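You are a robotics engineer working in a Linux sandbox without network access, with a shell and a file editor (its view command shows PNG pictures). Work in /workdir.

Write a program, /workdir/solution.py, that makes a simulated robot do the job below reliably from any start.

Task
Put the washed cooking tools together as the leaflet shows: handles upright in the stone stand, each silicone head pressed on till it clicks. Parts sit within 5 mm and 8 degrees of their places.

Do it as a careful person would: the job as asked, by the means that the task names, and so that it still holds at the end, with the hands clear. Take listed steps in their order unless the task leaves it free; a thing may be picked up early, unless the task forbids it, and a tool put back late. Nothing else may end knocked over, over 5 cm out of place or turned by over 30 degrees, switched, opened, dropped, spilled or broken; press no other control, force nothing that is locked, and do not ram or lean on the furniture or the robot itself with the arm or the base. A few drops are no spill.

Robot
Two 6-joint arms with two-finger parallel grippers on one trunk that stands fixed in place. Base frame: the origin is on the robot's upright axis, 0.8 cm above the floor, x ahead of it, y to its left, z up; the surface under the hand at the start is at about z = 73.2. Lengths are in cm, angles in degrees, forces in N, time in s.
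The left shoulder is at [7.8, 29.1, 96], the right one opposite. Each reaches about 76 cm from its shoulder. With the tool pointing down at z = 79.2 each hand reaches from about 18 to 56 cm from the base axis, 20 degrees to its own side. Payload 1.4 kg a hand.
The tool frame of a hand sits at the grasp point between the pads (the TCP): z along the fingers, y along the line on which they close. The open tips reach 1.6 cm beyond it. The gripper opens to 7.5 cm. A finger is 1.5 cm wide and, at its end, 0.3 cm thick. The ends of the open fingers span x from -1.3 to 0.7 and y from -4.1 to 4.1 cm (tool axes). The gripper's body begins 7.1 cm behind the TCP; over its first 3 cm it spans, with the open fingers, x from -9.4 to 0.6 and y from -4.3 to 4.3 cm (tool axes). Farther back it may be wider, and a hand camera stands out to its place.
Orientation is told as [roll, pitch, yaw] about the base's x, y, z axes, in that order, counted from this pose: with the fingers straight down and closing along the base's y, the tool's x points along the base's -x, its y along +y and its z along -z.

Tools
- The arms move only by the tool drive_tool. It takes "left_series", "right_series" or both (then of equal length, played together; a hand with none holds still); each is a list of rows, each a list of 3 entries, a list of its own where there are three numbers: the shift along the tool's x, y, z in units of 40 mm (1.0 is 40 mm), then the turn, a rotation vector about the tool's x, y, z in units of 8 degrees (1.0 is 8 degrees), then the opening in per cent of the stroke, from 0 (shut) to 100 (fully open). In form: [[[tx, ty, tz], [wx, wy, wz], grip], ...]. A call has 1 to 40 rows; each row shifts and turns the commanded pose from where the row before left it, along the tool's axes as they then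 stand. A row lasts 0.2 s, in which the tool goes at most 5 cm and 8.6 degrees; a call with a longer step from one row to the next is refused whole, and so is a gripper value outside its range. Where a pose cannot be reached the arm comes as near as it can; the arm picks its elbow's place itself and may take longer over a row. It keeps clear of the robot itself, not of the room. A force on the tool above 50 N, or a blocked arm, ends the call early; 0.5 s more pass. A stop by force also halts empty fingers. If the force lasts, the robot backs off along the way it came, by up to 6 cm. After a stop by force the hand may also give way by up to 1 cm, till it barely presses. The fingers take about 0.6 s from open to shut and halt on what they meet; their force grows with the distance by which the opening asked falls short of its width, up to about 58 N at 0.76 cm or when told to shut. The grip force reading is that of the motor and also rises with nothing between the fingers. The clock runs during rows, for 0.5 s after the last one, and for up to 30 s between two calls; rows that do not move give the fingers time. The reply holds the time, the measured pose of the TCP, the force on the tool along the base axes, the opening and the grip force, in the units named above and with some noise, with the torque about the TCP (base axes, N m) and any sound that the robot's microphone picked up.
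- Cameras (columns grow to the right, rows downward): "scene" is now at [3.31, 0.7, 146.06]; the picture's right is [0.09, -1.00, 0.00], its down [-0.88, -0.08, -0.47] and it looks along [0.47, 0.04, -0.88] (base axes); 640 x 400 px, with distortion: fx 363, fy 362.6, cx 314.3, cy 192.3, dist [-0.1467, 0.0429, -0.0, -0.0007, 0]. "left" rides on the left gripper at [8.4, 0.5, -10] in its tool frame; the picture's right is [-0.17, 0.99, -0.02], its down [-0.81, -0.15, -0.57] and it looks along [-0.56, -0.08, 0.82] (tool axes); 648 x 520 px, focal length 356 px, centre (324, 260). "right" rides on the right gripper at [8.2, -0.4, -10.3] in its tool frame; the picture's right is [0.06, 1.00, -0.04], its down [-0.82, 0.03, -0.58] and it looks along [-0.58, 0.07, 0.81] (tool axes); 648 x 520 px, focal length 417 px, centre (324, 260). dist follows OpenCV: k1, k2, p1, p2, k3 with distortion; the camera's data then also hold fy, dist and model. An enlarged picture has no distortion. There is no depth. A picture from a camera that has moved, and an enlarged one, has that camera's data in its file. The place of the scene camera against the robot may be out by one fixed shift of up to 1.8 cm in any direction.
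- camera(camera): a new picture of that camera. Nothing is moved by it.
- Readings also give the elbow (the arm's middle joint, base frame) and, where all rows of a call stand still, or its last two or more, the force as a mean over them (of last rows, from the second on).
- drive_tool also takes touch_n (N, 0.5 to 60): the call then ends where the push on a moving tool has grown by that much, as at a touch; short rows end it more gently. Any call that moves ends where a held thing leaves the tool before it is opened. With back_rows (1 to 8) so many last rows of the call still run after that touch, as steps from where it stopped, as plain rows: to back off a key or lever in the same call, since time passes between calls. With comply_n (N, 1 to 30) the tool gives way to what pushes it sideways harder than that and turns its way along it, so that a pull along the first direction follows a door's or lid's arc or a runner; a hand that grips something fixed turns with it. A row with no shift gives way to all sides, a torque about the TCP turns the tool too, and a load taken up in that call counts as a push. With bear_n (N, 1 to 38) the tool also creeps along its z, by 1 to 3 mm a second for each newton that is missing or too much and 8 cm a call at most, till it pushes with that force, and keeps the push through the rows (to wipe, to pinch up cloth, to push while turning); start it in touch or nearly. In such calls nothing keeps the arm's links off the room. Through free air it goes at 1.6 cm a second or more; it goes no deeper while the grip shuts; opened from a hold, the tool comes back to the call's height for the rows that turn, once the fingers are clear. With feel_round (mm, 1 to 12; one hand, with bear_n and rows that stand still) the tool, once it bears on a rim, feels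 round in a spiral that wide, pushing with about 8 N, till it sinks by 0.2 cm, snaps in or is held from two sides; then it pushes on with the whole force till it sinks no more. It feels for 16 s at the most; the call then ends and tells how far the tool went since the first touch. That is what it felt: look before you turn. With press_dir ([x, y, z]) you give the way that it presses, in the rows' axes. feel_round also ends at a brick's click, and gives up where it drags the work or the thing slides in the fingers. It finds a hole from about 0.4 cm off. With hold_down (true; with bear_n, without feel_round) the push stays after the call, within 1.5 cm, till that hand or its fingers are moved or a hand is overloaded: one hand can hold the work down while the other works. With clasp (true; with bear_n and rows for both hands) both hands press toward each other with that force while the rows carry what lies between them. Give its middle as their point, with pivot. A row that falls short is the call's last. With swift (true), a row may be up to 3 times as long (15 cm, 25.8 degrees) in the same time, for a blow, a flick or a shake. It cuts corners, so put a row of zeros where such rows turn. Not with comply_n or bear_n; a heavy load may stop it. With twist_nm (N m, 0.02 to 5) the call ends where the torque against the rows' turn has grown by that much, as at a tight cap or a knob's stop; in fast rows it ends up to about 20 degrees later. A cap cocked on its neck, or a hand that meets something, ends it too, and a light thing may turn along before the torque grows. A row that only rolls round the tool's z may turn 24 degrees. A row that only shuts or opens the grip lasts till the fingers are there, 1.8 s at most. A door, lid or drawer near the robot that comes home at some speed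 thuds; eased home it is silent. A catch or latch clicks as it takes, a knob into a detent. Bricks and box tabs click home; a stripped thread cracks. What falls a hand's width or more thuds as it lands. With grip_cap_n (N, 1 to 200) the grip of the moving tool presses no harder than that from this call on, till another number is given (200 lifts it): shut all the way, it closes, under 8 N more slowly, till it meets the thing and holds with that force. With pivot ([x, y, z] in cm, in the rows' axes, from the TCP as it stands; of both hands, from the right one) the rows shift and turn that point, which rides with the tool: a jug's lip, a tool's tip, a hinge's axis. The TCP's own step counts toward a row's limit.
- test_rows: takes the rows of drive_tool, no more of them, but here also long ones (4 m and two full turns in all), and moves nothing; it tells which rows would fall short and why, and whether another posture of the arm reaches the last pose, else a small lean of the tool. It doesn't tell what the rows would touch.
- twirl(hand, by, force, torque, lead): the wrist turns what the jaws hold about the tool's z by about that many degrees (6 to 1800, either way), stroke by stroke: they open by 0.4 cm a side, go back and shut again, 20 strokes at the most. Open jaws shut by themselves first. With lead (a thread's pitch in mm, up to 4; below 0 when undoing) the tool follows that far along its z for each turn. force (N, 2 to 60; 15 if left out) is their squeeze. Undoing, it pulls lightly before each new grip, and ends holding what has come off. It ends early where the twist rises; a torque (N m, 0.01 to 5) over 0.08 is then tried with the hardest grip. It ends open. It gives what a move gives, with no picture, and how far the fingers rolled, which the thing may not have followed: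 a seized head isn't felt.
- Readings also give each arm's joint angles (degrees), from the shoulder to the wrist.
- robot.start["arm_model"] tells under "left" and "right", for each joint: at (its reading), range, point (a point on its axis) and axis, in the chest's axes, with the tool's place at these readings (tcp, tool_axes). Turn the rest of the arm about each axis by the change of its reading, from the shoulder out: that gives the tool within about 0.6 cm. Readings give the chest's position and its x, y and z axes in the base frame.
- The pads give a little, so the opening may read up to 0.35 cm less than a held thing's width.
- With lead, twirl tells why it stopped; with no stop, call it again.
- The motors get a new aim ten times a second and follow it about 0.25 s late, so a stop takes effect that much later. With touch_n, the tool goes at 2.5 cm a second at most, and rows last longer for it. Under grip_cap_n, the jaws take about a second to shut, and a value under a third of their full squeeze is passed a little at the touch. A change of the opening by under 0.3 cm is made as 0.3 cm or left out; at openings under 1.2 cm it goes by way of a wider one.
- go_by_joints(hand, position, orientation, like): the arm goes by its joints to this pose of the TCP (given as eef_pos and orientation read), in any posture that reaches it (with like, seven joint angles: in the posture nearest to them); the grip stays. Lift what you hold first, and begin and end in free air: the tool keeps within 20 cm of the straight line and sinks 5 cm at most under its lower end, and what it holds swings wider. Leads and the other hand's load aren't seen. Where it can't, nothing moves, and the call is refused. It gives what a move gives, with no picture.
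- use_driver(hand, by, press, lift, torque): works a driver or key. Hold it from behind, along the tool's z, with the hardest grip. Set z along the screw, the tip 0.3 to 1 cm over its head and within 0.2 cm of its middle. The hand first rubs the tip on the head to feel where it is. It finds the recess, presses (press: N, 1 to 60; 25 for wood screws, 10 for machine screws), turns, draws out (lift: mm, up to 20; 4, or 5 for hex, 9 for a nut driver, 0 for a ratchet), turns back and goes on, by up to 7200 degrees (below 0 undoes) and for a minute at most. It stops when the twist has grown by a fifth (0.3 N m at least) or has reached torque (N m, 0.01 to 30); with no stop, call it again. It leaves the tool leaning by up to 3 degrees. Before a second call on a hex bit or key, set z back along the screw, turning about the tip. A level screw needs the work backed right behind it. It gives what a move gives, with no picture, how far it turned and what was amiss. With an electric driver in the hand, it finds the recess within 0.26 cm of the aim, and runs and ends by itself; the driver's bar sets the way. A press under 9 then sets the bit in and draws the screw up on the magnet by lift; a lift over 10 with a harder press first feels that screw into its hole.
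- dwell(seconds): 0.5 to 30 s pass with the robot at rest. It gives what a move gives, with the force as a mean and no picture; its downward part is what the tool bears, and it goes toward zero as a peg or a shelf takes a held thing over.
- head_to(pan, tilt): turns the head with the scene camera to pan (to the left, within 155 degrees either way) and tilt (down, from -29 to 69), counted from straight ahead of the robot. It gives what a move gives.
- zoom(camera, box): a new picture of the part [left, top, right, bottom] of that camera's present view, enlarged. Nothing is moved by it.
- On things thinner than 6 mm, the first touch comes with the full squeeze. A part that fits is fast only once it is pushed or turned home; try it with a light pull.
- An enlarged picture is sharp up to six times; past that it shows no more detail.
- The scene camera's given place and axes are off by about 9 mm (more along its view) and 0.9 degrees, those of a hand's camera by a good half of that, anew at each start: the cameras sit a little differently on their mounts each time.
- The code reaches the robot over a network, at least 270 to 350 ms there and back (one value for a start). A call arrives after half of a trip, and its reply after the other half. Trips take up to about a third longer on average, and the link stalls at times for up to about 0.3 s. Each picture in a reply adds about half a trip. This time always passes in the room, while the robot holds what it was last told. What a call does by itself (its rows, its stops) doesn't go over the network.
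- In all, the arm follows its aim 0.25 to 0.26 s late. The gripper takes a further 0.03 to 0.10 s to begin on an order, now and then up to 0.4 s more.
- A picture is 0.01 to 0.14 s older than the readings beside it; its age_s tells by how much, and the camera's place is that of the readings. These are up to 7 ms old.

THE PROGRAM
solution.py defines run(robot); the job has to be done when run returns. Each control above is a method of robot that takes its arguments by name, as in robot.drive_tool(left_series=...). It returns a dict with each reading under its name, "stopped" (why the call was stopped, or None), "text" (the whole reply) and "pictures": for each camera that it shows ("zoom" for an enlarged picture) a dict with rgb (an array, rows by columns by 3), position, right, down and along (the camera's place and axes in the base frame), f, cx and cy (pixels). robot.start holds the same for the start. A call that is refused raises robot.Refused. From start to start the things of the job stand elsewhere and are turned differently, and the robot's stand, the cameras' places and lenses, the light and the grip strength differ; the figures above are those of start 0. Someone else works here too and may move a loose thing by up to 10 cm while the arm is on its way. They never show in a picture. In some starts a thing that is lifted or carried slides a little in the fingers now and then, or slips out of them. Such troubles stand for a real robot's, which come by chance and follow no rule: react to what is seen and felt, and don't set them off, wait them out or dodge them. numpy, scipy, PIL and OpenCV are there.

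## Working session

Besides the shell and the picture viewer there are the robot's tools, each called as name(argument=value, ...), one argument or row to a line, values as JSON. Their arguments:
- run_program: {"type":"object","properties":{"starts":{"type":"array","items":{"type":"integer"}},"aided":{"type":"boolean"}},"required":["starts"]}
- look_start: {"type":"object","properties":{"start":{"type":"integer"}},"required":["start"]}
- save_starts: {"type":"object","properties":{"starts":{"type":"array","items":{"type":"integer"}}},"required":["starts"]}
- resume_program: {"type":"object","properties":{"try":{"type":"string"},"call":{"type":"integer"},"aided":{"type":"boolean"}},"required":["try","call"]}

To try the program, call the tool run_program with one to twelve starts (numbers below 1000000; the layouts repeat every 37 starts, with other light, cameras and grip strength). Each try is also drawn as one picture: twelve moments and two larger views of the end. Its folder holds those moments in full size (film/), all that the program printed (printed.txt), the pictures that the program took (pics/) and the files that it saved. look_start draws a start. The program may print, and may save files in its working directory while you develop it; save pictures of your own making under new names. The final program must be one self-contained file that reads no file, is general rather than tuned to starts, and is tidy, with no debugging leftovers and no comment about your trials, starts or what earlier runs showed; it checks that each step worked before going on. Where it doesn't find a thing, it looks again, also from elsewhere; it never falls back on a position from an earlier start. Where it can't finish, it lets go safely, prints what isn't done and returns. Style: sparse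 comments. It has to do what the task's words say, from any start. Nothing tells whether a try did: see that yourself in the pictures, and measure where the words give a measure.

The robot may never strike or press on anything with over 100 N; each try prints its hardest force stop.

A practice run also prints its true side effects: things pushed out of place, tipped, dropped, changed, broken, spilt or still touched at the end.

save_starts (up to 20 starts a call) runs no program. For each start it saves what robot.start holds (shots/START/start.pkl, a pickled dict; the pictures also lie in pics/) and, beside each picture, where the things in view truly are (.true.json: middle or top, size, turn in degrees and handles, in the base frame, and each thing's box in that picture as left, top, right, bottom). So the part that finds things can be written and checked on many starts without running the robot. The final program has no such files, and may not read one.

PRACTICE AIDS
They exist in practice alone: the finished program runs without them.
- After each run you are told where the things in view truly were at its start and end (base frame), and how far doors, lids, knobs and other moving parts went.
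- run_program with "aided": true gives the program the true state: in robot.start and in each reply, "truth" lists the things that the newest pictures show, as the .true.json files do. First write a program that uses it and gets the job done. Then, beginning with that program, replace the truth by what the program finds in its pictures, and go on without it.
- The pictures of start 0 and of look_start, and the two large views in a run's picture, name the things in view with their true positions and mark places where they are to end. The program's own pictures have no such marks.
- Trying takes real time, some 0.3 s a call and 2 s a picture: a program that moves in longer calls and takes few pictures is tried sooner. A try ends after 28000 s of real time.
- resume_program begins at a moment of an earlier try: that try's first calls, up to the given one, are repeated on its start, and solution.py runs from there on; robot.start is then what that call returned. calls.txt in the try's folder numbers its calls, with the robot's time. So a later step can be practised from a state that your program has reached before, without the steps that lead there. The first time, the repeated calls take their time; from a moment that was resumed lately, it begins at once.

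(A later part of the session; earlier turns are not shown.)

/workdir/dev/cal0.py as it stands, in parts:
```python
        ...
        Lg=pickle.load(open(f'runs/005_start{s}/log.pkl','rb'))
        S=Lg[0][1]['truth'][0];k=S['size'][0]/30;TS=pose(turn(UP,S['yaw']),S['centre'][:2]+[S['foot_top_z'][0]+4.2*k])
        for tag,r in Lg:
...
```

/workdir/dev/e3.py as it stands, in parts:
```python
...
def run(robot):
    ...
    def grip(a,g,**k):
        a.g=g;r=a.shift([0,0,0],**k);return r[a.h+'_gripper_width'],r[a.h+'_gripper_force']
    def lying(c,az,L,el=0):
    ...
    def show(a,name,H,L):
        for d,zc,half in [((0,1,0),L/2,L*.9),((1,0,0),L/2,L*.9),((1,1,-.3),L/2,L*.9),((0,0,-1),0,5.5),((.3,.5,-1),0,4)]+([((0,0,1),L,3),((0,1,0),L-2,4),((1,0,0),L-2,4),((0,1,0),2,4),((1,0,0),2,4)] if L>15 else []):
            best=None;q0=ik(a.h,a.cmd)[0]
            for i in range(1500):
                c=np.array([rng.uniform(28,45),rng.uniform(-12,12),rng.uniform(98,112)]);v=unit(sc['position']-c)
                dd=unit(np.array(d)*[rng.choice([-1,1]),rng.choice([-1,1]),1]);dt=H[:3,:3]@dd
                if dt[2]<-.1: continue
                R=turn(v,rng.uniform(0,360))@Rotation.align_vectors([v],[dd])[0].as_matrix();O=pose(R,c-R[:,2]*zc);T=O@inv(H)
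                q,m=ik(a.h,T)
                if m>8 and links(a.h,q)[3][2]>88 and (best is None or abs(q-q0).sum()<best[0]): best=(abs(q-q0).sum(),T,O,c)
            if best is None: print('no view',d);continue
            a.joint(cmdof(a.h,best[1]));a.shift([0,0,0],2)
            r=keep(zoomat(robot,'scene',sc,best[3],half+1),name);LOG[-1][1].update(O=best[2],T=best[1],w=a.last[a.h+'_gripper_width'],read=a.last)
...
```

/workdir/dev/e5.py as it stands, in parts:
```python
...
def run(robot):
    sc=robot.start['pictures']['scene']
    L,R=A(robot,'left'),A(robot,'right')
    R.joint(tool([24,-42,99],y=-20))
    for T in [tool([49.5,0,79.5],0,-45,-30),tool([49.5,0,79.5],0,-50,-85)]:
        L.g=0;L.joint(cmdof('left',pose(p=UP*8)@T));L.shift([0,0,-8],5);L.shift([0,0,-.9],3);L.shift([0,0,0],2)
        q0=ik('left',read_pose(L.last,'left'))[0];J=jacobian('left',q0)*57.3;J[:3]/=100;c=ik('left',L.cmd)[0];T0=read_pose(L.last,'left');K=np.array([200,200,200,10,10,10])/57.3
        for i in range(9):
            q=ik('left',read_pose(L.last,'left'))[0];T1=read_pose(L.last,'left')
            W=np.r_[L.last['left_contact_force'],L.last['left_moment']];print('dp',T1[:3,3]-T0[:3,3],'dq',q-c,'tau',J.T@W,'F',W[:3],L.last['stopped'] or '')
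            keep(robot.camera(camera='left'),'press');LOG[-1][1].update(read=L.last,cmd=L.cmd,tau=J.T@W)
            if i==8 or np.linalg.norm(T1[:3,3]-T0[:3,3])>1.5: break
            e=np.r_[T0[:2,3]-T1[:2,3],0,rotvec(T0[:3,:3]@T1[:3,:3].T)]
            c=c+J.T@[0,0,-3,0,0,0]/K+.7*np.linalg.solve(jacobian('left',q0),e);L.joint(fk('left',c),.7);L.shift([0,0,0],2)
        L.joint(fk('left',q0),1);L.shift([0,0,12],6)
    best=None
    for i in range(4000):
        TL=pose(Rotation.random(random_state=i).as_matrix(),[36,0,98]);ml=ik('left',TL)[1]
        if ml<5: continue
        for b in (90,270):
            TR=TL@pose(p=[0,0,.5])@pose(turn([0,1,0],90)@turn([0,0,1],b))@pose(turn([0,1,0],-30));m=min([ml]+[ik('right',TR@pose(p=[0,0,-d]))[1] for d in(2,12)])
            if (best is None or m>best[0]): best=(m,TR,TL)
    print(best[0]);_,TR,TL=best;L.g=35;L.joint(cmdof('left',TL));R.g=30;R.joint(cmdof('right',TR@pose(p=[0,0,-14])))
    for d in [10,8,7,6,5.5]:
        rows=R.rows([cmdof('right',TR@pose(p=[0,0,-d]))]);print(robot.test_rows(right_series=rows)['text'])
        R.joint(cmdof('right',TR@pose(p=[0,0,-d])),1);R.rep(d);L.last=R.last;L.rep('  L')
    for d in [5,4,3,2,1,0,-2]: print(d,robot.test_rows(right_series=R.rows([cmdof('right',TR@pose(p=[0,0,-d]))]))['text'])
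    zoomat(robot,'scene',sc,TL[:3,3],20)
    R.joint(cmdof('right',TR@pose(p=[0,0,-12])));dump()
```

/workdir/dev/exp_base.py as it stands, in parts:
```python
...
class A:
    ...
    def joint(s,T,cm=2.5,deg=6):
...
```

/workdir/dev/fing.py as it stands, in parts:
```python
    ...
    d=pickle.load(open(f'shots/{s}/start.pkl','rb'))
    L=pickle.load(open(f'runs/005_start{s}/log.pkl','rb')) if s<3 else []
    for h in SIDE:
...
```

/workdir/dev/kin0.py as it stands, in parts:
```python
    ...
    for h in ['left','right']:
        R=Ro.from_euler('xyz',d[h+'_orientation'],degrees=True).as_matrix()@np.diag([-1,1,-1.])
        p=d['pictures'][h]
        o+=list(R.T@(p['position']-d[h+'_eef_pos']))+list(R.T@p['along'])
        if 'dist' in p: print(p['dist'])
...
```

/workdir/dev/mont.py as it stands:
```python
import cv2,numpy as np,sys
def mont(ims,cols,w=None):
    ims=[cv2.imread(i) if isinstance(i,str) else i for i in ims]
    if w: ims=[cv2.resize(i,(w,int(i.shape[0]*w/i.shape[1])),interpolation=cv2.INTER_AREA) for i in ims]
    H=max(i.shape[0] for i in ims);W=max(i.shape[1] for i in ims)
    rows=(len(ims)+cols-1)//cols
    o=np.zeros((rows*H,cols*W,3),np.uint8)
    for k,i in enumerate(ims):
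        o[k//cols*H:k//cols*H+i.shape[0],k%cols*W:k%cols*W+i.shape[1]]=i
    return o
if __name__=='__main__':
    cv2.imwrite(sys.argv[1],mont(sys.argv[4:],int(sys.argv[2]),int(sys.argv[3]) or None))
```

View /workdir/view/a.png

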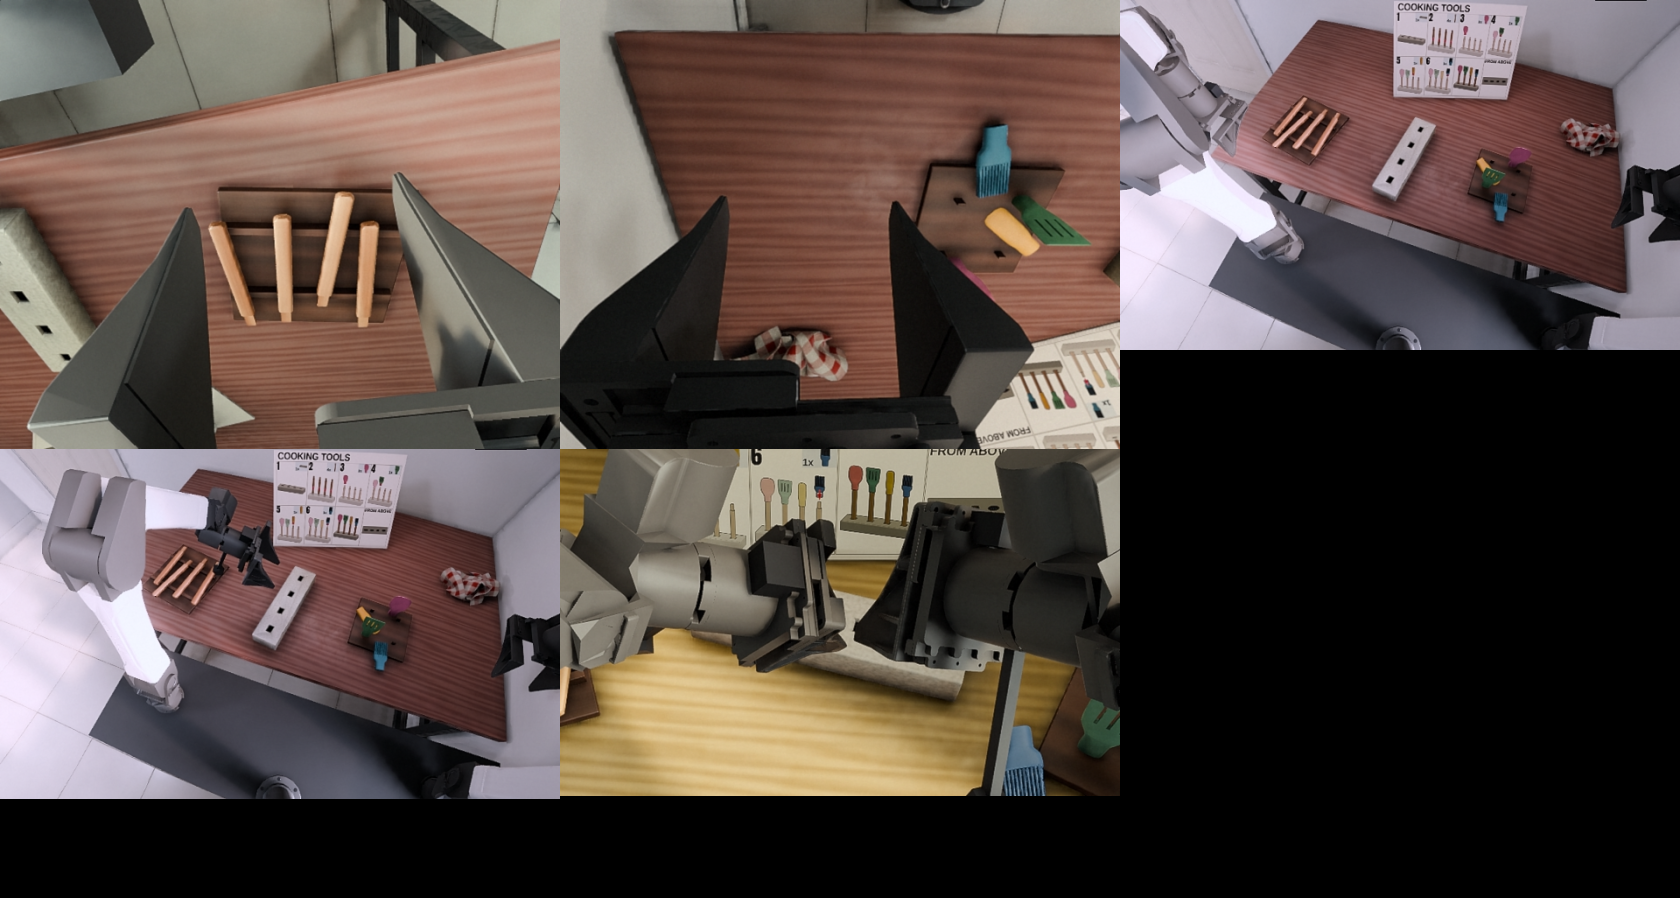

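```bash
cd /workdir && mkdir -p old && cp src/*.py old/ && cat > src/kin.py <<'E'
import itertools

import cv2
import numpy as np
from scipy.linalg import block_diag
from scipy.spatial.transform import Rotation

# ---- Geometry and the arms' kinematics (cm, degrees) ----

SIDE = {"left": 1.0, "right": -1.0}
OTHER = {"left": "right", "right": "left"}
AHEAD, LEFT, UP = np.eye(3)
DOWN = np.diag([-1.0, 1.0, -1.0])
LIMITS = np.array([[-148, 173], [-88, 118], [14, 175], [-88, 88], [2, 178], [-118, 118]], float)
STROKE = 7.5


def norm(v):
    return np.linalg.norm(v, axis=-1)


def unit(v):
    return np.asarray(v, float) / np.maximum(norm(v), 1e-9)[..., None]


def dot(a, b):
    return (a * b).sum(-1)


def turn(axis, degrees):
    return Rotation.from_rotvec(unit(axis) * np.radians(degrees)[..., None]).as_matrix()


def rotvec(R):
    return Rotation.from_matrix(R[..., :3, :3]).as_rotvec()


def pose(R=np.eye(3), p=(0, 0, 0)):
    T = np.zeros(np.broadcast_shapes(np.shape(R)[:-2], np.shape(p)[:-1]) + (4, 4))
    T[..., :3, :3], T[..., :3, 3], T[..., 3, 3] = R, p, 1.0
    return T


def shift(p):
    return pose(p=p)


def nudge(d):
    return pose(Rotation.from_rotvec(d[3:6]).as_matrix(), d[:3])


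def inv(T):
    return np.linalg.inv(T)


def apply(T, points):
    origin = T[:3, 3] if T.ndim == 2 else T[..., None, :3, 3]
    return np.asarray(points, float) @ np.swapaxes(T[..., :3, :3], -1, -2) + origin


def adjoint(T):
    R = T[:3, :3]
    return np.block([[R, np.cross(T[:3, 3], R.T).T], [np.zeros((3, 3)), R]])


def apart(A, B):
    """Distance and angle between two poses."""
    D = inv(A) @ B
    return norm(D[..., :3, 3]), np.degrees(norm(rotvec(D)))


def between(A, B, shares):
    D, shares = inv(A) @ B, np.asarray(shares)[:, None]
    return A @ pose(Rotation.from_rotvec(rotvec(D) * shares).as_matrix(), D[:3, 3] * shares)


def spread(cm, degrees, frame=np.eye(4)):
    """Covariance of a pose, from deviations along and about the axes of a frame given relative to it."""
    A = adjoint(frame) * np.r_[np.ones(3) * cm, np.ones(3) * np.radians(degrees)]
    return A @ A.T


def links(hand, q):
    """Points along the arm (foot, shoulder, elbow, bend, wrist, ball, motor), the joint axes and the tool pose."""
    s, a = SIDE[hand], np.moveaxis(np.radians(q), -1, 0)[..., None]
    out = np.cos(a[0]) * AHEAD - s * np.sin(a[0]) * LEFT
    side = np.cos(a[0]) * LEFT + s * np.sin(a[0]) * AHEAD

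    def leaning(angle):
        return np.sin(angle) * out + np.cos(angle) * UP

    foot = np.array([6.0, 30.0 * s, 96.0]) + 0 * out
    shoulder = foot + 2.0 * out
    elbow = shoulder + 26.4 * leaning(a[1])
    bend = elbow + 6.0 * leaning(a[1] + a[2] - np.pi / 2)
    wrist = bend + 24.5 * leaning(a[1] + a[2])
    d, u = leaning(a[1] + a[2] + a[3]), leaning(a[1] + a[2] + a[3] - np.pi / 2)
    ball = wrist + 7.4 * d
    c, r = s * (a[4] - np.pi / 2), -s * a[5]
    z, y = np.cos(c) * d + np.sin(c) * side, np.cos(c) * side - np.sin(c) * d
    x, y = np.sin(r) * y - np.cos(r) * u, np.sin(r) * u + np.cos(r) * y
    return (np.stack([foot, shoulder, elbow, bend, wrist, ball, ball + 6.0 * u], -2),
            np.stack([0 * out - s * UP, side, side, side, s * u, -s * z], -2),
            pose(np.stack([x, y, z], -1), ball + 16.63 * z + 4.4 * x))


def fk(hand, q):
    return links(hand, q)[2]


def leeway(q):
    return np.minimum(q - LIMITS[:, 0], LIMITS[:, 1] - q).min(-1)


def ik(hand, T):
    """Joint angles for tool poses; out of reach, they lie beyond the limits."""
    s, x, z = SIDE[hand], T[..., :3, 0], T[..., :3, 2]
    ball = T[..., :3, 3] - 16.63 * z - 4.4 * x - np.array([6.0, 30.0 * s, 96.0])
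    out = unit(ball * [1, 1, 0])
    side = np.cross(UP, out)
    c, b = np.arcsin(np.clip(dot(z, side), -1, 1)), np.arctan2(-z[..., 2], dot(z, out))
    u = np.sin(b)[..., None] * out + np.cos(b)[..., None] * UP
    r = np.arctan2(dot(x, np.cross(u, z)), -dot(x, u))
    far, high, fore = dot(ball, out) - 2.0 - 7.4 * np.cos(b), ball[..., 2] + 7.4 * np.sin(b), np.hypot(24.5, 6.0)
    bend = np.arccos(np.clip((far ** 2 + high ** 2 - 26.4 ** 2 - fore ** 2) / (2 * 26.4 * fore), -1, 1))
    q2 = np.arctan2(far, high) - np.arctan2(fore * np.sin(bend), 26.4 + fore * np.cos(bend))
    q1, q3 = -s * np.arctan2(out[..., 1], out[..., 0]), bend + np.arctan2(6.0, 24.5)
    return np.degrees(np.stack([q1, q2, q3, b - q2 - q3 + np.pi / 2, np.pi / 2 + s * c, -s * r], -1))


def jacobian(hand, q, point=(0, 0, 0)):
    """Shift (cm) and turn (rad) of a point that rides on the tool, for a degree of each joint."""
    points, axes, _ = links(hand, q)
    return np.radians(np.hstack([np.cross(axes, point - points[[0, 1, 2, 4, 5, 5]]), axes])).T


def weight_torques(hand, q):
    points, axes, T = links(hand, q)
    centres = np.array([(points[1] + points[2]) / 2, (points[3] + points[4]) / 2, points[5], points[5] + 6 * T[:3, 2]])
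    carried = np.array([[1, 1, 1, 1], [1, 1, 1, 1], [0, 1, 1, 1], [0, 0, 1, 1], [0, 0, 0, 1], [0, 0, 0, 1]])
    weights = carried * [0.144, 0.096, 0.046, 0.098]
    levers = weights @ centres - weights.sum(1)[:, None] * points[[0, 1, 2, 4, 5, 5]]
    return dot(axes, np.cross(UP, levers))


def read_pose(reply, hand):
    R = Rotation.from_euler("xyz", reply[hand + "_orientation"], degrees=True).as_matrix()
    return pose(R @ DOWN, reply[hand + "_eef_pos"])
E
cat > src/shapes.py <<'E'
from kin import *

# ---- Shapes of the things and of the gripper, at nominal size ----

# Cross-sections: height, width, thickness, squareness.
NECK = [[0, 2.61, 1.61, 2.8], [1.93, 2.69, 1.6, 2.9]]
PROFILES = {
    "handle": [[0, 1.35, .79, 4], [.25, 1.9, 1.19, 4], [16, 1.92, 1.21, 4], [16.01, 1.39, .53, 8],
               [18.52, 1.38, .52, 8], [18.78, 1, .23, 8]],
    "pink": NECK + [[2.55, 3, 1.54, 3.1], [3.4, 4.29, 1.36, 2.85], [4.37, 5.41, 1.03, 2.75], [5.62, 5.76, .78, 2.8],
                    [7, 5.82, .58, 2.8], [8.39, 5.44, .44, 2.6], [9.11, 4.7, .37, 2.4], [9.57, 3.35, .25, 2.2],
                    [9.74, 2.02, .18, 2.4]],
    "green": NECK + [[2.61, 2.89, 1.59, 2.9], [3.42, 3.89, 1.39, 2.6], [4.23, 4.95, .86, 2.8], [5.01, 5.28, .69, 2.9],
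                     [7.01, 5.62, .42, 4.5], [9.59, 5.82, .32, 3.2], [9.75, 5.3, .12, 4.8]],
    "yellow": NECK + [[2.79, 2.92, 1.5, 3.1], [3.93, 3.26, 1.17, 3], [5.96, 3.34, .77, 2.9], [8.58, 3.32, .49, 2.9],
                      [9.29, 2.84, .31, 3], [9.69, 1.49, .14, 2.9]],
    "blue": NECK + [[2.32, 2.8, 1.55, 3], [3.08, 3.98, 1.49, 2.8], [3.71, 4.16, 1.45, 2.8], [4.44, 4.18, 1.35, 3],
                    [4.59, 3.85, 1.16, 6.6], [8.42, 3.78, 1.08, 6.8], [8.62, 3.72, .89, 6.4]]}
HEADS = ("pink", "green", "yellow", "blue")
HANDLES = tuple(f"handle {n}" for n in range(1, 5))
TENON, HOLE_DEPTH, PITCH, STAND_HEIGHT, BOARD_HEIGHT = 2.78, 3.0, 7.2, 4.2, 1.2
SQUARE = np.array([[-1, -1, 0], [1, -1, 0], [1, 1, 0], [-1, 1, 0]], float)
CUBE = np.array(list(itertools.product((-1.0, 1.0), repeat=3)))
# A finger's sections: z, front x, back x, inner y, outer y at the front and at the back.
FINGER = np.array([[1.33, .59, -.28, 0, .16, .16], [1.24, .69, -.47, -.03, .21, .2], [0, .78, -1.65, 0, .38, .43],
                   [-1.5, .76, -2.72, .01, .66, .69], [-3, .78, -3.86, .06, 1.27, 1.29],
                   [-4.5, .78, -5.41, .19, 1.91, 1.49]])


def beads(first, last, radius, count):
    return np.column_stack([np.linspace(first, last, count), np.full(count, radius)])


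def carry(T, spheres):
    centres = apply(T, spheres[:, :3])
    return np.concatenate([centres, np.broadcast_to(spheres[:, 3:], centres.shape[:-1] + (1,))], -1)


FINGER_SPHERES = np.vstack([beads((back, r, z), (0.78 - r, r, z), r, count) for z, r, back, count in [
    (1.13, .2, -.3, 3), (.55, .24, -.9, 4), (-.2, .28, -1.5, 4), (-1, .35, -2, 4), (-2, .5, -2.6, 4),
    (-3.1, .7, -3.3, 4), (-4.5, .95, -4.7, 4), (-6.2, 1.3, -8.1, 5)]])
BODY_SPHERES = np.vstack([beads((x, -3, -8.7), (x, 3, -8.7), 1.9, 4) for x in (-0.9, -4.4, -7.9)]
                         + [beads((-4.4, 0, -11.5), (-4.4, 0, -17), 3.3, 3)])


def gripper_spheres(opening, lens):
    """Fingers, body, and last the five of the camera on its stalk."""
    finger = FINGER_SPHERES + [0, opening / 2, 0, 0]
    stalk = beads((1.5, 0, -12), lens + [-1, 0, -2], 1.1, 4)
    return np.vstack([finger, finger * [1, -1, 1, 1], BODY_SPHERES, stalk, np.r_[lens + [0.6, 0, -0.9], 1.9]])


class Shape:
    """Convex pieces for the silhouette, and boxes (middle, half size) for keeping clear."""

    def __init__(self, colour, vertices, pieces=None, boxes=(), scaled=True):
        self.colour, self.vertices, self.scaled = colour, np.array(vertices, float), scaled
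        self.pieces = pieces or [np.arange(len(vertices))]
        self.boxes = np.array(boxes, float).reshape(-1, 2, 3)

    def contour(self, view, T):
        """Points of the shape that lie on its outline in a view, and the outline's normals there."""
        seen = apply(T, self.vertices)
        pixels = view.project(seen)
        mask = np.zeros(view.size[::-1], np.uint8)
        hulls = [piece[cv2.convexHull(np.float32(pixels[piece]), returnPoints=False).ravel()]
                 for piece in self.pieces if seen[piece, 2].min() > 2.0]
        if not hulls:
            return np.zeros((0, 3)), np.zeros((0, 2))
        for hull in hulls:
            cv2.fillConvexPoly(mask, np.int32(np.clip(pixels[hull], -2e4, 2e4) * 16), 1, shift=4)
        a, b = np.concatenate(hulls), np.concatenate([np.append(hull[1:], hull[0]) for hull in hulls])
        length = norm(pixels[b] - pixels[a]) + 1e-9
        run = np.cumsum(length)
        at = np.arange(0.0, run[-1], max(1.5, run[-1] / 2500))
        e = np.searchsorted(run, at)
        a, b, w = a[e], b[e], ((run[e] - at) / length[e])[:, None]
        normals = (pixels[b] - pixels[a])[:, ::-1] * [1, -1] / length[e, None]
        points = self.vertices[a] * w + self.vertices[b] * (1 - w)
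        probe = view.project(apply(T, points)) + 1.8 * normals
        keep = np.flatnonzero(view.shows(probe))
        keep = keep[mask[tuple(np.round(probe[keep]).astype(int).T[::-1])] == 0]
        return points[keep], normals[keep]


class Part(Shape):
    """A handle or head: z runs from the butt or socket to the tip, x across the width, from its middle."""

    def __init__(self, colour):
        self.profile = np.array(PROFILES[colour], float)
        self.length = self.profile[-1, 0]
        self.profile[:, 0] -= self.length / 2
        circle = np.round([np.cos(np.arange(24) * np.pi / 12), np.sin(np.arange(24) * np.pi / 12)], 9).T
        rings = [np.column_stack([np.sign(circle) * np.abs(circle) ** (2 / n) * [w / 2, t / 2], np.full(24, z)])
                 for z, w, t, n in self.profile]
        cuts = np.array([0, 16.02, self.length] if colour == "handle" else [0, 2.4, 3.4, 5, self.length])
        boxes = []
        for low, high in zip(cuts - self.length / 2, cuts[1:] - self.length / 2):
            width, thickness = self.section(np.linspace(low, high, 12)).max(1)[:2]
            boxes.append([[0, 0, (low + high) / 2], [width / 2, thickness / 2, (high - low) / 2]])
        pieces = [np.arange(24 * i, 24 * i + 48) for i in range(len(rings) - 1)]
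        super().__init__(colour, np.vstack(rings), pieces, boxes)
        heights = np.linspace(0.7 - self.length / 2, self.length / 2 - 0.4, int(self.length / 1.25))
        self.spheres = np.vstack([beads((t / 2 - w / 2, 0, z), (w / 2 - t / 2, 0, z), max(t / 2, 0.35), 2 + int(w / 3))
                                  for z, (w, t, _) in zip(heights, self.section(heights).T)])

    def section(self, z):
        return np.array([np.interp(z, self.profile[:, 0], column) for column in self.profile.T[1:]])


class Stand(Shape):
    """The stone stand, from the middle of its top; the dark of its holes counts as outline."""

    def __init__(self):
        half = np.array([15, 4, STAND_HEIGHT / 2])
        rounding = 0.3 * unit((CUBE[1:] + 1) / 2)
        corners = [corner * (half - 0.3 + rounding) - half * UP for corner in CUBE]
        super().__init__("grey", np.vstack(corners), boxes=[[-half * UP, half]])
        self.holes = np.outer(np.arange(4) - 1.5, AHEAD) * PITCH

    def contour(self, view, T):
        found = [super().contour(view, T)]
        for hole in self.holes:
            rims = [hole + SQUARE * [1.157, 0.806, 0], hole + SQUARE * [0.977, 0.626, 0] - 0.29 * UP]
            drawn = [np.float32(view.project(apply(T, rim))) for rim in rims]
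            for rim, own, other in zip(rims, drawn, drawn[::-1]):
                points = np.vstack([rim * w + np.roll(rim, 1, 0) * (1 - w) for w in np.linspace(0.25, 0.75, 9)])
                normals = unit((own - np.roll(own, 1, 0))[:, ::-1] * [1, -1])
                normals = np.tile(normals * np.sign(dot(normals, own.mean(0) - own))[:, None], (9, 1))
                pixels = view.project(apply(T, points))
                keep = view.shows(pixels) & [cv2.pointPolygonTest(other, tuple(p), False) >= 0 for p in pixels]
                found.append((points[keep], normals[keep]))
        return tuple(np.vstack(column) for column in zip(*found))


class Fingers(Shape):
    def __init__(self, opening):
        rings = [[(front, side * (opening / 2 + inner), z), (back, side * (opening / 2 + inner), z),
                  (back, side * (opening / 2 + rear), z), (front, side * (opening / 2 + fore), z)]
                 for side in (-1, 1) for z, front, back, inner, fore, rear in FINGER]
        pieces = [np.arange(4 * i, 4 * i + 8) for i in range(len(rings) - 1) if i != len(FINGER) - 1]
        super().__init__(None, np.vstack(rings), pieces, scaled=False)

    def contour(self, view, T):
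        points, normals = super().contour(view, T)
        return points[points[:, 2] > -4.3], normals[points[:, 2] > -4.3]


SHEET = np.array([21.0, 14.1, 0.0])
SHEET_SLOPE = 70.0
SHAPES = {name: Part(name.split()[0]) for name in HEADS + HANDLES}
SHAPES["stand"] = Stand()
SHAPES["leaflet"] = Shape("grey", SQUARE * SHEET, boxes=[[-3 * UP, SHEET + [1, 1, 4]]], scaled=False)
SHAPES["board"] = Shape(None, (CUBE - UP) * [9, 9, BOARD_HEIGHT / 2], boxes=[
    [-UP * BOARD_HEIGHT / 2, [9, 9, BOARD_HEIGHT / 2]]] + [[4.5 * at + 0.8 * UP, [0.6, 0.6, 0.8]] for at in SQUARE])
E
cat > src/view.py <<'E'
from shapes import *

# ---- Pictures ----

# Hue span (degrees) and least strength of each colour, in log(R/G), log(G/B).
HUES = {"pink": (-50, 26, 0.22), "green": (110, 178, 0.14), "yellow": (54, 96, 0.22),
        "blue": (186, 245, 0.14), "handle": (15, 80, 0.1)}


def camera_pose(picture):
    u, _, v = np.linalg.svd(np.column_stack([picture["right"], picture["down"], picture["along"]]))
    return pose(u @ v, picture["position"])


def chroma(rgb):
    log = np.log(rgb + 6.0)
    return log[..., :2] - log[..., 1:]


def ramp(x, low, high):
    return np.clip((x - low) / (high - low), 0.0, 1.0)


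def sample(image, points):
    return cv2.remap(image, np.asarray(points, np.float32), None, cv2.INTER_LINEAR, borderMode=cv2.BORDER_REPLICATE)


def likeness(rgb, cast, colour):
    """How well each pixel suits that colour, from 0 to 1."""
    c, light = chroma(rgb) - np.float32(cast), rgb.mean(-1)
    strength = np.hypot(c[..., 0], c[..., 1])
    if colour is None:
        return np.ones_like(light)
    if colour == "grey":
        return ramp(strength, 0.45, 0.25) * ramp(light, 15, 45)
    low, high, least = HUES[colour]
    off = abs((np.degrees(np.arctan2(c[..., 1], c[..., 0])) - (low + high) / 2 + 180) % 360 - 180)
    like = ramp(off - (high - low) / 2, 10, 0) * ramp(strength * (1 + 1.5 * ramp(light, 150, 230)), least / 2, least)
    return np.maximum(like, ramp(light, 200, 230)) * ramp(light, 20, 55) if colour == "handle" else like


class View:
    """A picture free of distortion, with its camera's data and the arms' readings."""

    def __init__(self, picture, camera, world):
        self.camera, self.nominal, self.f = camera, camera_pose(picture), picture["f"]
        self.centre = np.array([picture["cx"], picture["cy"]]) - 0.5
        self.joints, self.opening, self.cast = dict(world.joints), dict(world.opening), world.cast[camera]
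        rgb = np.ascontiguousarray(picture["rgb"][..., :3])
        if "dist" in picture:
            K = np.array([[self.f, 0, self.centre[0]], [0, self.f, self.centre[1]], [0, 0, 1]])
            rgb = cv2.undistort(rgb, K, np.array(picture["dist"], float))
        self.rgb = cv2.GaussianBlur(rgb.astype(np.float32), (0, 0), 0.8)
        self.size = np.array(rgb.shape[1::-1])
        self.lab = cv2.cvtColor((self.rgb / 255.0) ** 0.8, cv2.COLOR_RGB2Lab) * np.float32([0.6, 1.0, 1.0])

    def project(self, points):
        return points[..., :2] / np.maximum(points[..., 2:], 0.5) * self.f + self.centre

    def rays(self, pixels):
        return np.insert((np.asarray(pixels) - self.centre) / self.f, 2, 1.0, axis=-1)

    def shows(self, pixels, border=4):
        return ((pixels > border) & (pixels < self.size - 1 - border)).all(-1)

    def edges(self, colour, pixels, normals, reach):
        """Offset along each normal to the likeliest edge, and how clear that edge is."""
        steps = np.arange(-2 * int(reach) - 8, 2 * int(reach) + 9) / 2
        lines = pixels[:, None] + steps[:, None] * normals[:, None]
        along = (normals[:, ::-1] * [1, -1])[:, None]
        profile, rgb = (sum(sample(image, lines + k * along) for k in (-2, 0, 2)) / 3 for image in (self.lab, self.rgb))
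        slope, steps, like = norm(profile[:, 8:-4] - profile[:, 4:-8]), steps[6:-6], likeness(rgb, self.cast, colour)
        score = slope / (slope + 6) * np.exp(-0.5 * (steps / reach) ** 2)
        score *= (0.15 + 0.85 * like[:, :-12]) * (1 - 0.35 * like[:, 12:])
        peak = (slope[:, 1:-1] >= slope[:, :-2]) & (slope[:, 1:-1] >= slope[:, 2:])
        i, j = np.arange(len(pixels)), (score[:, 1:-1] * peak).argmax(1) + 1
        a, b, c = slope[i, j - 1], slope[i, j], slope[i, j + 1]
        offset = steps[j] + 0.25 * np.clip((c - a) / np.maximum(2 * b - a - c, 1e-6), -1, 1)
        return offset, ramp(b, 1.5, 6.0) * peak[i, j - 1] * (0.3 + 0.7 * like[i, j])


class EdgeMaps:
    """Edge strength with a colour on the inside, for 16 outward directions, in a shrunk picture."""

    def __init__(self, view, colour, shrink):
        lab, rgb = (cv2.resize(image, None, fx=1 / shrink, fy=1 / shrink, interpolation=cv2.INTER_AREA)
                    for image in (view.lab, view.rgb))
        gx, gy = cv2.Scharr(lab, -1, 1, 0) / 16, cv2.Scharr(lab, -1, 0, 1) / 16
        xx, xy, yy = (np.einsum("ijk,ijk->ij", a, b) for a, b in ((gx, gx), (gx, gy), (gy, gy)))
        self.shrink, self.like, self.maps = shrink, likeness(rgb, view.cast, colour), []
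        for angle in np.arange(16, dtype=np.float32) * np.float32(np.pi / 8):
            c, s = np.cos(angle), np.sin(angle)
            across = np.maximum(c * c * xx + 2 * c * s * xy + s * s * yy, 0)
            edge = np.maximum(np.sqrt(across) - 1.3 * np.sqrt(np.maximum(xx + yy - across, 0)) - 1, 0)
            inner = cv2.warpAffine(self.like, np.float32([[1, 0, 1.7 * c], [0, 1, 1.7 * s]]), xx.shape[::-1])
            edge = edge / (edge + 5) * (0.1 + 0.9 * inner)
            self.maps.append(0.3 * edge + 0.7 * cv2.dilate(edge, np.ones((3, 3))))

    def slide(self, pixels, normals, reach):
        """Scores of an outline for all shifts within reach, and those shifts."""
        r = int(np.ceil(reach / self.shrink))
        cells = np.round((pixels + 0.5) / self.shrink - 0.5).astype(int)
        ways = np.round(np.arctan2(normals[:, 1], normals[:, 0]) * 8 / np.pi).astype(int) % 16
        total = np.zeros((2 * r + 1, 2 * r + 1), np.float32)
        for (x, y), way in zip(cells.tolist(), ways.tolist()):
            x0, y0 = max(x - r, 0), max(y - r, 0)
            patch = self.maps[way][y0:max(y + r + 1, 0), x0:max(x + r + 1, 0)]
            total[y0 - y + r:y0 - y + r + patch.shape[0], x0 - x + r:x0 - x + r + patch.shape[1]] += patch
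        steps = np.arange(-r, r + 1) * self.shrink
        return total.ravel() / max(len(cells), 1), np.stack(np.meshgrid(steps, steps), -1).reshape(-1, 2)


def thin_out(normals, count):
    """Indices of some outline points; those that face a rare way are favoured."""
    if not len(normals):
        return np.zeros(0, int)
    run = np.cumsum((normals @ normals[::4].T > 0.85).sum(1).clip(1) ** -0.5)
    return np.unique(np.searchsorted(run, (np.arange(count) + 0.5) / count * run[-1]))
E
cat > src/world.py <<'E'
from view import *

# ---- What is known: one Kalman filter over the robot's errors and the things' poses ----

SLACK = np.diag([0.1, 0.1, 0.1, 0.25, 0.25, 0.25]) ** 2


class World:
    def __init__(self, start):
        self.value, self.index, self.P = {}, {}, np.zeros((0, 0))
        self.holder, self.joints, self.opening = {}, {}, {}
        self.cast = {camera: np.zeros(2) for camera in ("scene", *SIDE)}
        self.assume("scale", np.ones(1), np.diag([0.05]) ** 2)
        self.assume("scene", np.eye(4), spread([1.2, 1.2, 1.8], 0.8))
        for hand in SIDE:
            mount = inv(read_pose(start, hand)) @ camera_pose(start["pictures"][hand])
            self.assume((hand, "eye"), mount, spread(0.4, 0.35))
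            self.assume((hand, "offset"), np.zeros(6), np.diag([0.8, 0.8, 0.8, 2.6, 2.6, 2.6]) ** 2)
            self.assume((hand, "sag"), np.array([0.0, 0.0]), np.diag([0.1, 0.7]) ** 2)
            self.assume((hand, "slack"), np.zeros(6), SLACK)
            self.joints[hand], self.opening[hand] = ik(hand, read_pose(start, hand)), start[hand + "_gripper_width"]

    def assume(self, key, value, covariance):
        if key not in self.index:
            self.index[key] = slice(len(self.P), len(self.P) + len(covariance))
            self.P = block_diag(self.P, covariance)
        at = self.index[key]
        self.value[key], self.P[at], self.P[:, at] = value, 0.0, 0.0
        self.P[at, at] = covariance

    def put(self, name, T, cm, degrees):
        """Takes a thing to lie free at a pose, give or take so much along and about the base axes."""
        self.holder[name] = None
        self.assume(name, T, spread(cm, degrees, pose(T[:3, :3].T)))

    def blur(self, key, covariance):
        self.P[self.index[key], self.index[key]] += covariance

    def read(self, reply):
        for hand in SIDE:
            q, at = ik(hand, read_pose(reply, hand)), self.index[hand, "slack"]
            kept = np.exp(-norm(q - self.joints[hand]) / 60)
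            self.value[hand, "slack"] = self.value[hand, "slack"] * kept
            self.P[at] *= kept
            self.P[:, at] *= kept
            self.blur((hand, "slack"), SLACK * (1 - kept ** 2))
            self.joints[hand], self.opening[hand] = q, reply[hand + "_gripper_width"]

    @property
    def scale(self):
        return self.value["scale"][0]

    @property
    def table(self):
        return self.value["stand"][2, 3] - STAND_HEIGHT * self.scale

    def size(self, shape):
        return self.scale if shape.scaled else 1.0

    def joint_error(self, hand, q, fresh=True):
        """True less read joint angles, and how they depend on the state."""
        terms = {"offset": np.eye(6), "slack": np.eye(6) * fresh,
                 "sag": weight_torques(hand, q)[:, None] * np.repeat(np.eye(2), 3, 0)}
        J = np.zeros((6, len(self.P)))
        for key, term in terms.items():
            J[:, self.index[hand, key]] = term
        return sum(term @ self.value[hand, key] for key, term in terms.items()), J

    def frame(self, name, view=None):
        """Pose of a hand or thing, and how it depends on the state."""
        if name in SIDE:
            q = (view or self).joints[name]
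            error, J = self.joint_error(name, q, norm(q - self.joints[name]) < 2)
            return fk(name, q + error), jacobian(name, q + error) @ J
        if name is None:
            return np.eye(4), np.zeros((6, len(self.P)))
        return self.mounted(name, *self.frame(self.holder[name], view))

    def mounted(self, key, T, J):
        J[:, self.index[key]] = adjoint(T @ self.value[key])
        return T @ self.value[key], J

    def eye(self, view):
        if view.camera in SIDE:
            return self.mounted((view.camera, "eye"), *self.frame(view.camera, view))
        return self.mounted("scene", view.nominal, np.zeros((6, len(self.P))))

    def place(self, name):
        return self.frame(name)[0]

    def hand_to(self, name, holder):
        """From now on the thing moves with that hand, or with none."""
        (T, J), (base, base_J), at = self.frame(name), self.frame(holder), self.index[name]
        F = np.eye(len(self.P))
        F[at] = adjoint(inv(T)) @ (J - base_J)
        self.value[name], self.holder[name], self.P = inv(base) @ T, holder, F @ self.P @ F.T

    def held(self, hand):
        return next((name for name, holder in self.holder.items() if holder == hand), None)

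    def correct(self, step):
        for key, at in self.index.items():
            old = self.value[key]
            self.value[key] = old @ nudge(step[at]) if old.ndim == 2 else old + step[at]

    def gripper(self, hand, opening=None):
        return gripper_spheres(self.opening[hand] if opening is None else opening, self.value[hand, "eye"][:3, 3])

    def boxes(self, names):
        """Poses and half sizes of these things' boxes."""
        poses, halves = [np.zeros((0, 4, 4))], [np.zeros((0, 3))]
        for name in names:
            boxes = SHAPES[name].boxes * self.size(SHAPES[name])
            poses.append(self.place(name) @ shift(boxes[:, 0]))
            halves.append(boxes[:, 1])
        return np.concatenate(poses), np.concatenate(halves)


LINK_SHARES = np.vstack([np.linspace(np.eye(7)[a], np.eye(7)[b], n) for a, b, n in ((1, 2, 5), (3, 4, 7), (5, 6, 3))])
LINK_RADII = np.array([5, 4.5, 4.5, 4.5, 5.5, 5, 4.2, 3.8, 3.8, 3.8, 3.8, 4.4, 3.6, 3.6, 3.6])[:, None]


def arm_spheres(hand, q, on_tool):
    points, _, T = links(hand, q)
    centres = LINK_SHARES @ points
    arm = np.concatenate([centres, np.broadcast_to(LINK_RADII, centres.shape[:-1] + (1,))], -1)
    return np.concatenate([arm, carry(T, on_tool)], -2)


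def hidden(lens, points, spheres, boxes):
    """Which points a sphere or box hides from the lens."""
    rays, centres = points - lens, spheres[:, :3] - lens
    along, lengths = rays @ centres.T, dot(rays, rays)[:, None]
    t = np.clip(along / lengths, 0, 1)
    behind = (dot(centres, centres) - 2 * t * along + t * t * lengths < (spheres[:, 3] + 0.25) ** 2).any(1)
    back, halves = inv(boxes[0]), boxes[1][:, None] + 0.08
    origin = apply(back, lens[None])
    way = apply(back, points) - origin + 1e-9
    near, far = (-np.sign(way) * halves - origin) / way, (np.sign(way) * halves - origin) / way
    return behind | (near.max(2).clip(0) < far.min(2).clip(None, 1)).any(0)


class Sight:
    """A thing's outline in one view, as it depends on seven corrections: shift, turn and size."""

    def __init__(self, world, view, name):
        self.view, self.shape = view, Fingers(view.opening[name]) if name in SIDE else SHAPES[name]
        (self.lens, lens_J), (T, J) = world.eye(view), world.frame(name, view)
        self.M, self.size = inv(self.lens) @ T, world.size(self.shape)
        self.B = np.vstack([adjoint(inv(T)) @ (J - lens_J), np.eye(1, len(world.P)) * self.shape.scaled])
        self.noise = block_diag(spread(0.02, 0.15), 0.002 ** 2)
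        if view.camera in SIDE and norm(view.joints[view.camera] - world.joints[view.camera]) >= 2:
            A = adjoint(inv(T)) @ jacobian(view.camera, view.joints[view.camera])
            self.noise[:6, :6] += A @ SLACK @ A.T
        self.spheres = np.vstack([
            arm_spheres(hand, ik(hand, world.frame(hand, view)[0]), world.gripper(hand, view.opening[hand])[
                2 * len(FINGER_SPHERES) * (hand == name):-5 if hand == view.camera else None]) for hand in SIDE])
        self.boxes = world.boxes(set(world.holder) - {name, "board", "leaflet"})
        self.trace(np.zeros(7))

    def trace(self, d):
        M, size = self.M @ nudge(d), self.size + d[6]
        points, normals = self.shape.contour(self.view, M @ np.diag([size, size, size, 1]))
        keep = thin_out(normals, 170)
        keep = keep[~hidden(self.lens[:3, 3], apply(self.lens @ M, points[keep] * size), self.spheres, self.boxes)]
        self.points, self.normals, self.at = points[keep], normals[keep], d.copy()
        arms = self.points @ M[:3, :3].T
        seen = arms * size + M[:3, 3]
        moves = np.concatenate([np.broadcast_to(self.M[:3, :3].T, (len(keep), 3, 3)),
                                np.cross(M[:3, :3].T, arms[:, None] * size), arms[:, None]], 1)
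        self.pixels, self.zoom = self.view.project(seen), self.view.f / seen[:, 2]
        self.D = (moves[..., :2] - moves[..., 2:] * (seen[:, :2] / seen[:, 2:])[:, None]) * self.zoom[:, None, None]
        self.A = dot(self.D, self.normals[:, None])

    def sweep(self, C):
        """Coarse search over the outline's shift and its likeliest change of form; gives offsets and their grain."""
        mean = self.D.mean(0)
        root = np.linalg.cholesky(C)
        form = np.einsum("nkc,kj->ncj", self.D - mean, root).reshape(-1, 7)
        _, sizes, modes = np.linalg.svd(form / np.sqrt(len(self.D)), full_matrices=False)
        mode = root @ modes[0]
        rest = mean.T @ (C - np.outer(mode, mode)) @ mean + np.eye(2)
        reach = min(3.5 * np.sqrt(np.linalg.eigvalsh(rest)[1]), 250)
        shrink = int(np.clip(max(reach / 30, min(sizes[1], self.zoom.mean() / 4)), 2, 8))
        maps, few, best = EdgeMaps(self.view, self.shape.colour, shrink), slice(None, None, len(self.D) // 70 + 1), []
        count = int(min(3 * sizes[0] / shrink, 8))
        for amount in np.arange(-count, count + 1) * 3 / max(count, 1):
            moved = np.einsum("nkc,k->nc", self.D, mode * amount)
            scores, shifts = maps.slide((self.pixels + moved)[few], self.normals[few], reach)
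            scores = scores - 0.006 * (amount ** 2 + dot(shifts @ inv(rest), shifts))
            best.append((scores.max(), dot(moved + shifts[scores.argmax()], self.normals)))
        return max(best, key=lambda found: found[0])[1], shrink


class Fit:
    """The pose of one thing that best suits its outlines in some views."""

    def __init__(self, world, views, name, rounds=5):
        self.world, self.quality, self.qualities, self.surprise = world, 0.0, [], 0.0
        self.sights = [s for s in (Sight(world, view, name) for view in views) if len(s.points) >= 25]
        if not self.sights:
            return
        self.B = np.vstack([s.B for s in self.sights])
        self.S = self.B @ world.P @ self.B.T + block_diag(*[s.noise for s in self.sights])
        self.slots = [slice(7 * i, 7 * i + 7) for i in range(len(self.sights))]
        self.d, self.C = np.zeros(len(self.S)), self.S
        grains = [self.locate(s, at) for s, at in zip(self.sights, self.slots)]
        for n in range(rounds):
            self.refine([3 * grain * 0.6 ** n for grain in grains])
        self.surprise = self.d @ np.linalg.solve(self.S, self.d)
        self.quality = np.average(self.qualities, weights=[len(s.points) + 1 for s in self.sights])

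    def locate(self, s, at):
        if self.d[at].any():
            s.trace(self.d[at])
        if len(s.points) < 10 or dot(s.A @ self.C[at, at], s.A).max() < 6:
            return 2
        offsets, grain = s.sweep(self.C[at, at])
        H, g, weight = np.zeros_like(self.S), np.zeros(len(self.S)), 10 / len(offsets) / grain ** 2
        H[at, at], g[at] = weight * s.A.T @ s.A, weight * s.A.T @ offsets
        self.C = inv(inv(self.C) + H)
        self.d = self.d + self.C @ g
        return grain

    def refine(self, reaches):
        found, self.qualities = [], [0.0] * len(self.sights)
        for n, (s, at, reach) in enumerate(zip(self.sights, self.slots, reaches)):
            s.trace(self.d[at])
            if len(s.points) >= 10:
                sigma = np.hypot(0.5, 0.025 * s.zoom)
                offsets, clear = s.view.edges(s.shape.colour, s.pixels, s.normals, max(reach, 3.5 * sigma.mean(), 3))
                found.append((n, s, at, offsets + s.A @ s.at, clear, sigma, np.maximum(sigma, reach / 5)))
        for _ in range(3):
            H, g = inv(self.S), np.zeros(len(self.S))
            for n, s, at, target, clear, sigma, width in found:
                miss = target - s.A @ self.d[at]
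                weights = clear / (1 + (miss / width / 3) ** 2) ** 2 / width ** 2 * min(1, 40 / len(miss))
                H[at, at] += s.A.T @ (s.A * weights[:, None])
                g[at] += s.A.T @ (weights * target)
                s.good = ramp(clear, 0.1, 0.5) * ramp(abs(miss) / sigma, 3.5, 2)
                self.qualities[n] = s.good.mean()
            self.C = inv(H)
            self.d = self.C @ g

    def accept(self):
        gain = np.linalg.solve(self.S, self.B @ self.world.P).T
        P = self.world.P - gain @ (self.S - self.C) @ gain.T
        self.world.P = (P + P.T) / 2
        self.world.correct(gain @ self.d)
E
cat > dev/dbg.py <<'E'
import sys,pickle,time
sys.path[:0]=['/workdir/src','/workdir/dev']
import numpy as np, cv2
from mont import mont
np.set_printoptions(precision=2,suppress=True,linewidth=170)
def draw(view,sights,text=''):
    im=np.ascontiguousarray(np.uint8(view.rgb)[...,::-1])
    for s in sights:
        if s.view is not view: continue
        g=getattr(s,'good',np.zeros(len(s.pixels)))
        if len(g)!=len(s.pixels): g=np.zeros(len(s.pixels))
        for p,k in zip(s.pixels,g): cv2.circle(im,tuple(np.int32(p*16).tolist()),20,(0,255,0) if k>.5 else (0,0,255),-1,cv2.LINE_AA,4)
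    cv2.putText(im,text,(5,22),0,.7,(0,0,0),4);cv2.putText(im,text,(5,22),0,.7,(255,255,255),2)
    return im
E
cat > dev/t2.py <<'E'
from dbg import *
from world import *
ims=[]
for s in range(3):
    L=pickle.load(open(f'runs/005_start{s}/log.pkl','rb'));st=L[0][1];w=World(st)
    S=st['truth'][0];k=S['size'][0]/30;TS=pose(turn(UP,S['yaw']),S['centre'][:2]+[S['foot_top_z'][1]])
    X={h:w.value[h,'eye'] for h in SIDE}
    for h in SIDE:
        v=View(st['pictures'][h],h,w);f=Fit(w,[v],h);f.accept();print(h,round(f.quality,2),round(f.surprise,1),(inv(X[h])@w.value[h,'eye'])[:3,3]);ims.append(draw(v,f.sights))
    w.put('stand',TS@nudge(np.array([.5,.5,1,0,0,.02])),[2,2,1.5],[0.05,0.05,3]);n={'left':0,'right':0};out=[];t=time.time()
    for tag,r in L:
        if tag not in('cal','stand'):continue
        cam,p=list(r['pictures'].items())[0]
        if cam=='zoom':cam='scene'
        else:
            T=camera_pose(p)@inv(X[cam]);st=dict(st);st[cam+'_eef_pos']=T[:3,3];st[cam+'_orientation']=Rotation.from_matrix(T[:3,:3]@DOWN).as_euler('xyz',degrees=True)
        for h in SIDE:
            if h!=cam: st[h+'_eef_pos']=[24,42*SIDE[h],99];st[h+'_orientation']=[0,0,0]
        w.read(st)
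        v=View(p,cam,w);f=Fit(w,[v],'stand');out.append('%.2f/%.0f/%.2f'%(f.quality,f.surprise,norm(f.d[:3])))
        if f.quality>.5:f.accept()
        if len(out) in (1,2) or f.quality<.6: ims.append(draw(v,f.sights))
    print(*out,time.time()-t)
    print('k',w.scale,k,'stand',w.value['stand'][:3,3]-TS[:3,3],np.sqrt(np.diag(w.P)[w.index['stand']]))
    for h in SIDE: print(h,w.value[h,'offset'],np.sqrt(np.diag(w.P)[w.index[h,'offset']]),w.value[h,'sag'],np.sqrt(np.diag(w.P)[w.index[h,'sag']]),(inv(X[h])@w.value[h,'eye'])[:3,3])
cv2.imwrite('view/a.png',mont(ims[:12],4,420))
E
python dev/t2.py
```

```text
left 0.98 1.9 [ 0.13 -0.14 -0.21]
right 0.97 0.9 [ 0.18 -0.12 -0.01]
1.00/1/1.08 0.99/1/1.35 0.98/4/1.29 1.00/3/0.36 1.00/3/0.17 0.99/1/0.09 1.00/1/0.11 1.00/1/0.16 0.97/3/0.22 1.00/2/0.22 0.99/2/0.05 0.97/0/0.09 1.00/2/0.04 1.00/1/0.14 1.00/1/0.10 0.94/2/0.20 0.94/1/0.22 1.00/4/1.49 1.00/2/0.48 0.96/1/0.30 1.00/1/0.20 0.97/2/0.10 0.93/0/0.15 0.98/3/0.30 0.95/2/0.26 1.00/0/0.05 0.99/1/0.07 1.00/0/0.07 1.00/1/0.07 1.00/1/0.13 0.98/0/0.06 1.00/2/0.18 0.98/1/0.13 1.2687852382659912
k 1.0298400822085478 1.0266666666666666 stand [ 0.14 -0.01  0.25] [0.16 0.13 0.2  0.   0.   0.  ]
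left [-0.37 -0.76 -0.31 -0.19 -1.29 -1.99] [0.18 0.47 0.48 0.42 0.14 0.31] [0.06 0.06] [0.03 0.32] [ 0.13 -0.16 -0.21]
right [-0.79 -0.46  0.38  0.58 -0.68  4.09] [0.2  0.47 0.47 0.42 0.14 0.31] [0.02 0.03] [0.03 0.34] [ 0.2  -0.13 -0.  ]
left 0.98 0.4 [-0.11 -0.04  0.08]
right 0.98 3.4 [-0.04  0.02  0.73]
0.96/4/2.03 1.00/1/0.72 1.00/1/0.17 0.97/2/0.44 1.00/2/0.35 1.00/3/0.36 1.00/4/0.29 0.95/0/0.09 0.98/2/0.37 1.00/4/0.32 1.00/1/0.18 0.96/1/0.11 0.96/0/0.07 0.92/1/0.14 0.93/3/0.33 0.98/1/0.11 0.98/1/0.11 1.00/0/1.05 0.95/1/0.11 0.96/1/0.22 0.96/1/0.19 0.98/3/0.22 0.99/4/0.31 0.96/0/0.09 0.96/0/0.12 0.95/1/0.13 0.96/1/0.15 0.92/1/0.15 0.96/2/0.24 0.96/2/0.26 0.96/2/0.18 0.99/1/0.22 0.99/1/0.21 1.188462257385254
k 0.9314822118110802 0.9266666666666666 stand [-0.14 -0.04  0.09] [0.14 0.15 0.22 0.   0.   0.  ]
left [-1.4  -0.12  0.18  0.74 -2.71  0.39] [0.19 0.46 0.5  0.47 0.15 0.3 ] [0.04 0.12] [0.03 0.28] [-0.15 -0.07  0.09]
right [ 0.01 -0.14 -0.07  0.51  0.57  0.04] [0.19 0.49 0.5  0.45 0.13 0.33] [0.03 0.11] [0.03 0.28] [-0.03  0.    0.71]
left 0.99 1.5 [ 0.17 -0.18  0.36]
right 0.97 6.4 [ 0.68 -0.21 -0.3 ]
1.00/1/1.23 0.96/1/1.68 0.99/2/0.95 0.99/1/0.10 0.96/1/0.28 1.00/1/0.20 1.00/1/0.20 1.00/1/0.05 1.00/3/0.18 0.99/0/0.06 0.97/0/0.09 1.00/2/0.15 1.00/0/0.13 1.00/1/0.12 0.96/1/0.21 1.00/1/0.15 0.99/2/0.09 0.95/11/2.53 1.00/14/1.49 1.00/3/0.33 1.00/2/0.26 0.97/1/0.30 1.00/1/0.13 1.00/1/0.17 1.00/0/0.09 0.99/2/0.26 1.00/2/0.32 1.00/1/0.12 1.00/1/0.13 1.00/2/0.18 0.98/1/0.23 1.00/1/0.12 0.98/1/0.11 1.161971092224121
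k 1.0154716817982201 1.01 stand [0.55 1.37 0.15] [0.12 0.14 0.19 0.   0.   0.  ]
left [-2.68 -0.61  0.45  0.53 -1.56 -2.74] [0.21 0.44 0.45 0.44 0.15 0.32] [0.02 0.01] [0.04 0.29] [ 0.22 -0.2   0.38]
right [ 1.24 -0.74 -0.31 -3.63 -1.55  1.68] [0.17 0.48 0.5  0.42 0.14 0.31] [0.04 0.3 ] [0.03 0.27] [ 0.67 -0.23 -0.3 ]
```

```bash
cd /workdir && python - <<'E'
import pickle
for s in range(3):
  L=pickle.load(open(f'runs/005_start{s}/log.pkl','rb'))
  last=None
  for i,(t,r) in enumerate(L):
    for S in r.get('truth',[]):
        if 'stand' in S['name'] and (S['centre'],S['yaw'])!=last: last=(S['centre'],S['yaw']);print(s,i,t,last)
E
```

```text
0 0 start ([50.0, -0.1, 75.3], -101.0)
1 0 start ([48.0, -1.0, 76.5], -52.0)
2 0 start ([42.8, 6.5, 75.6], 171.0)
```

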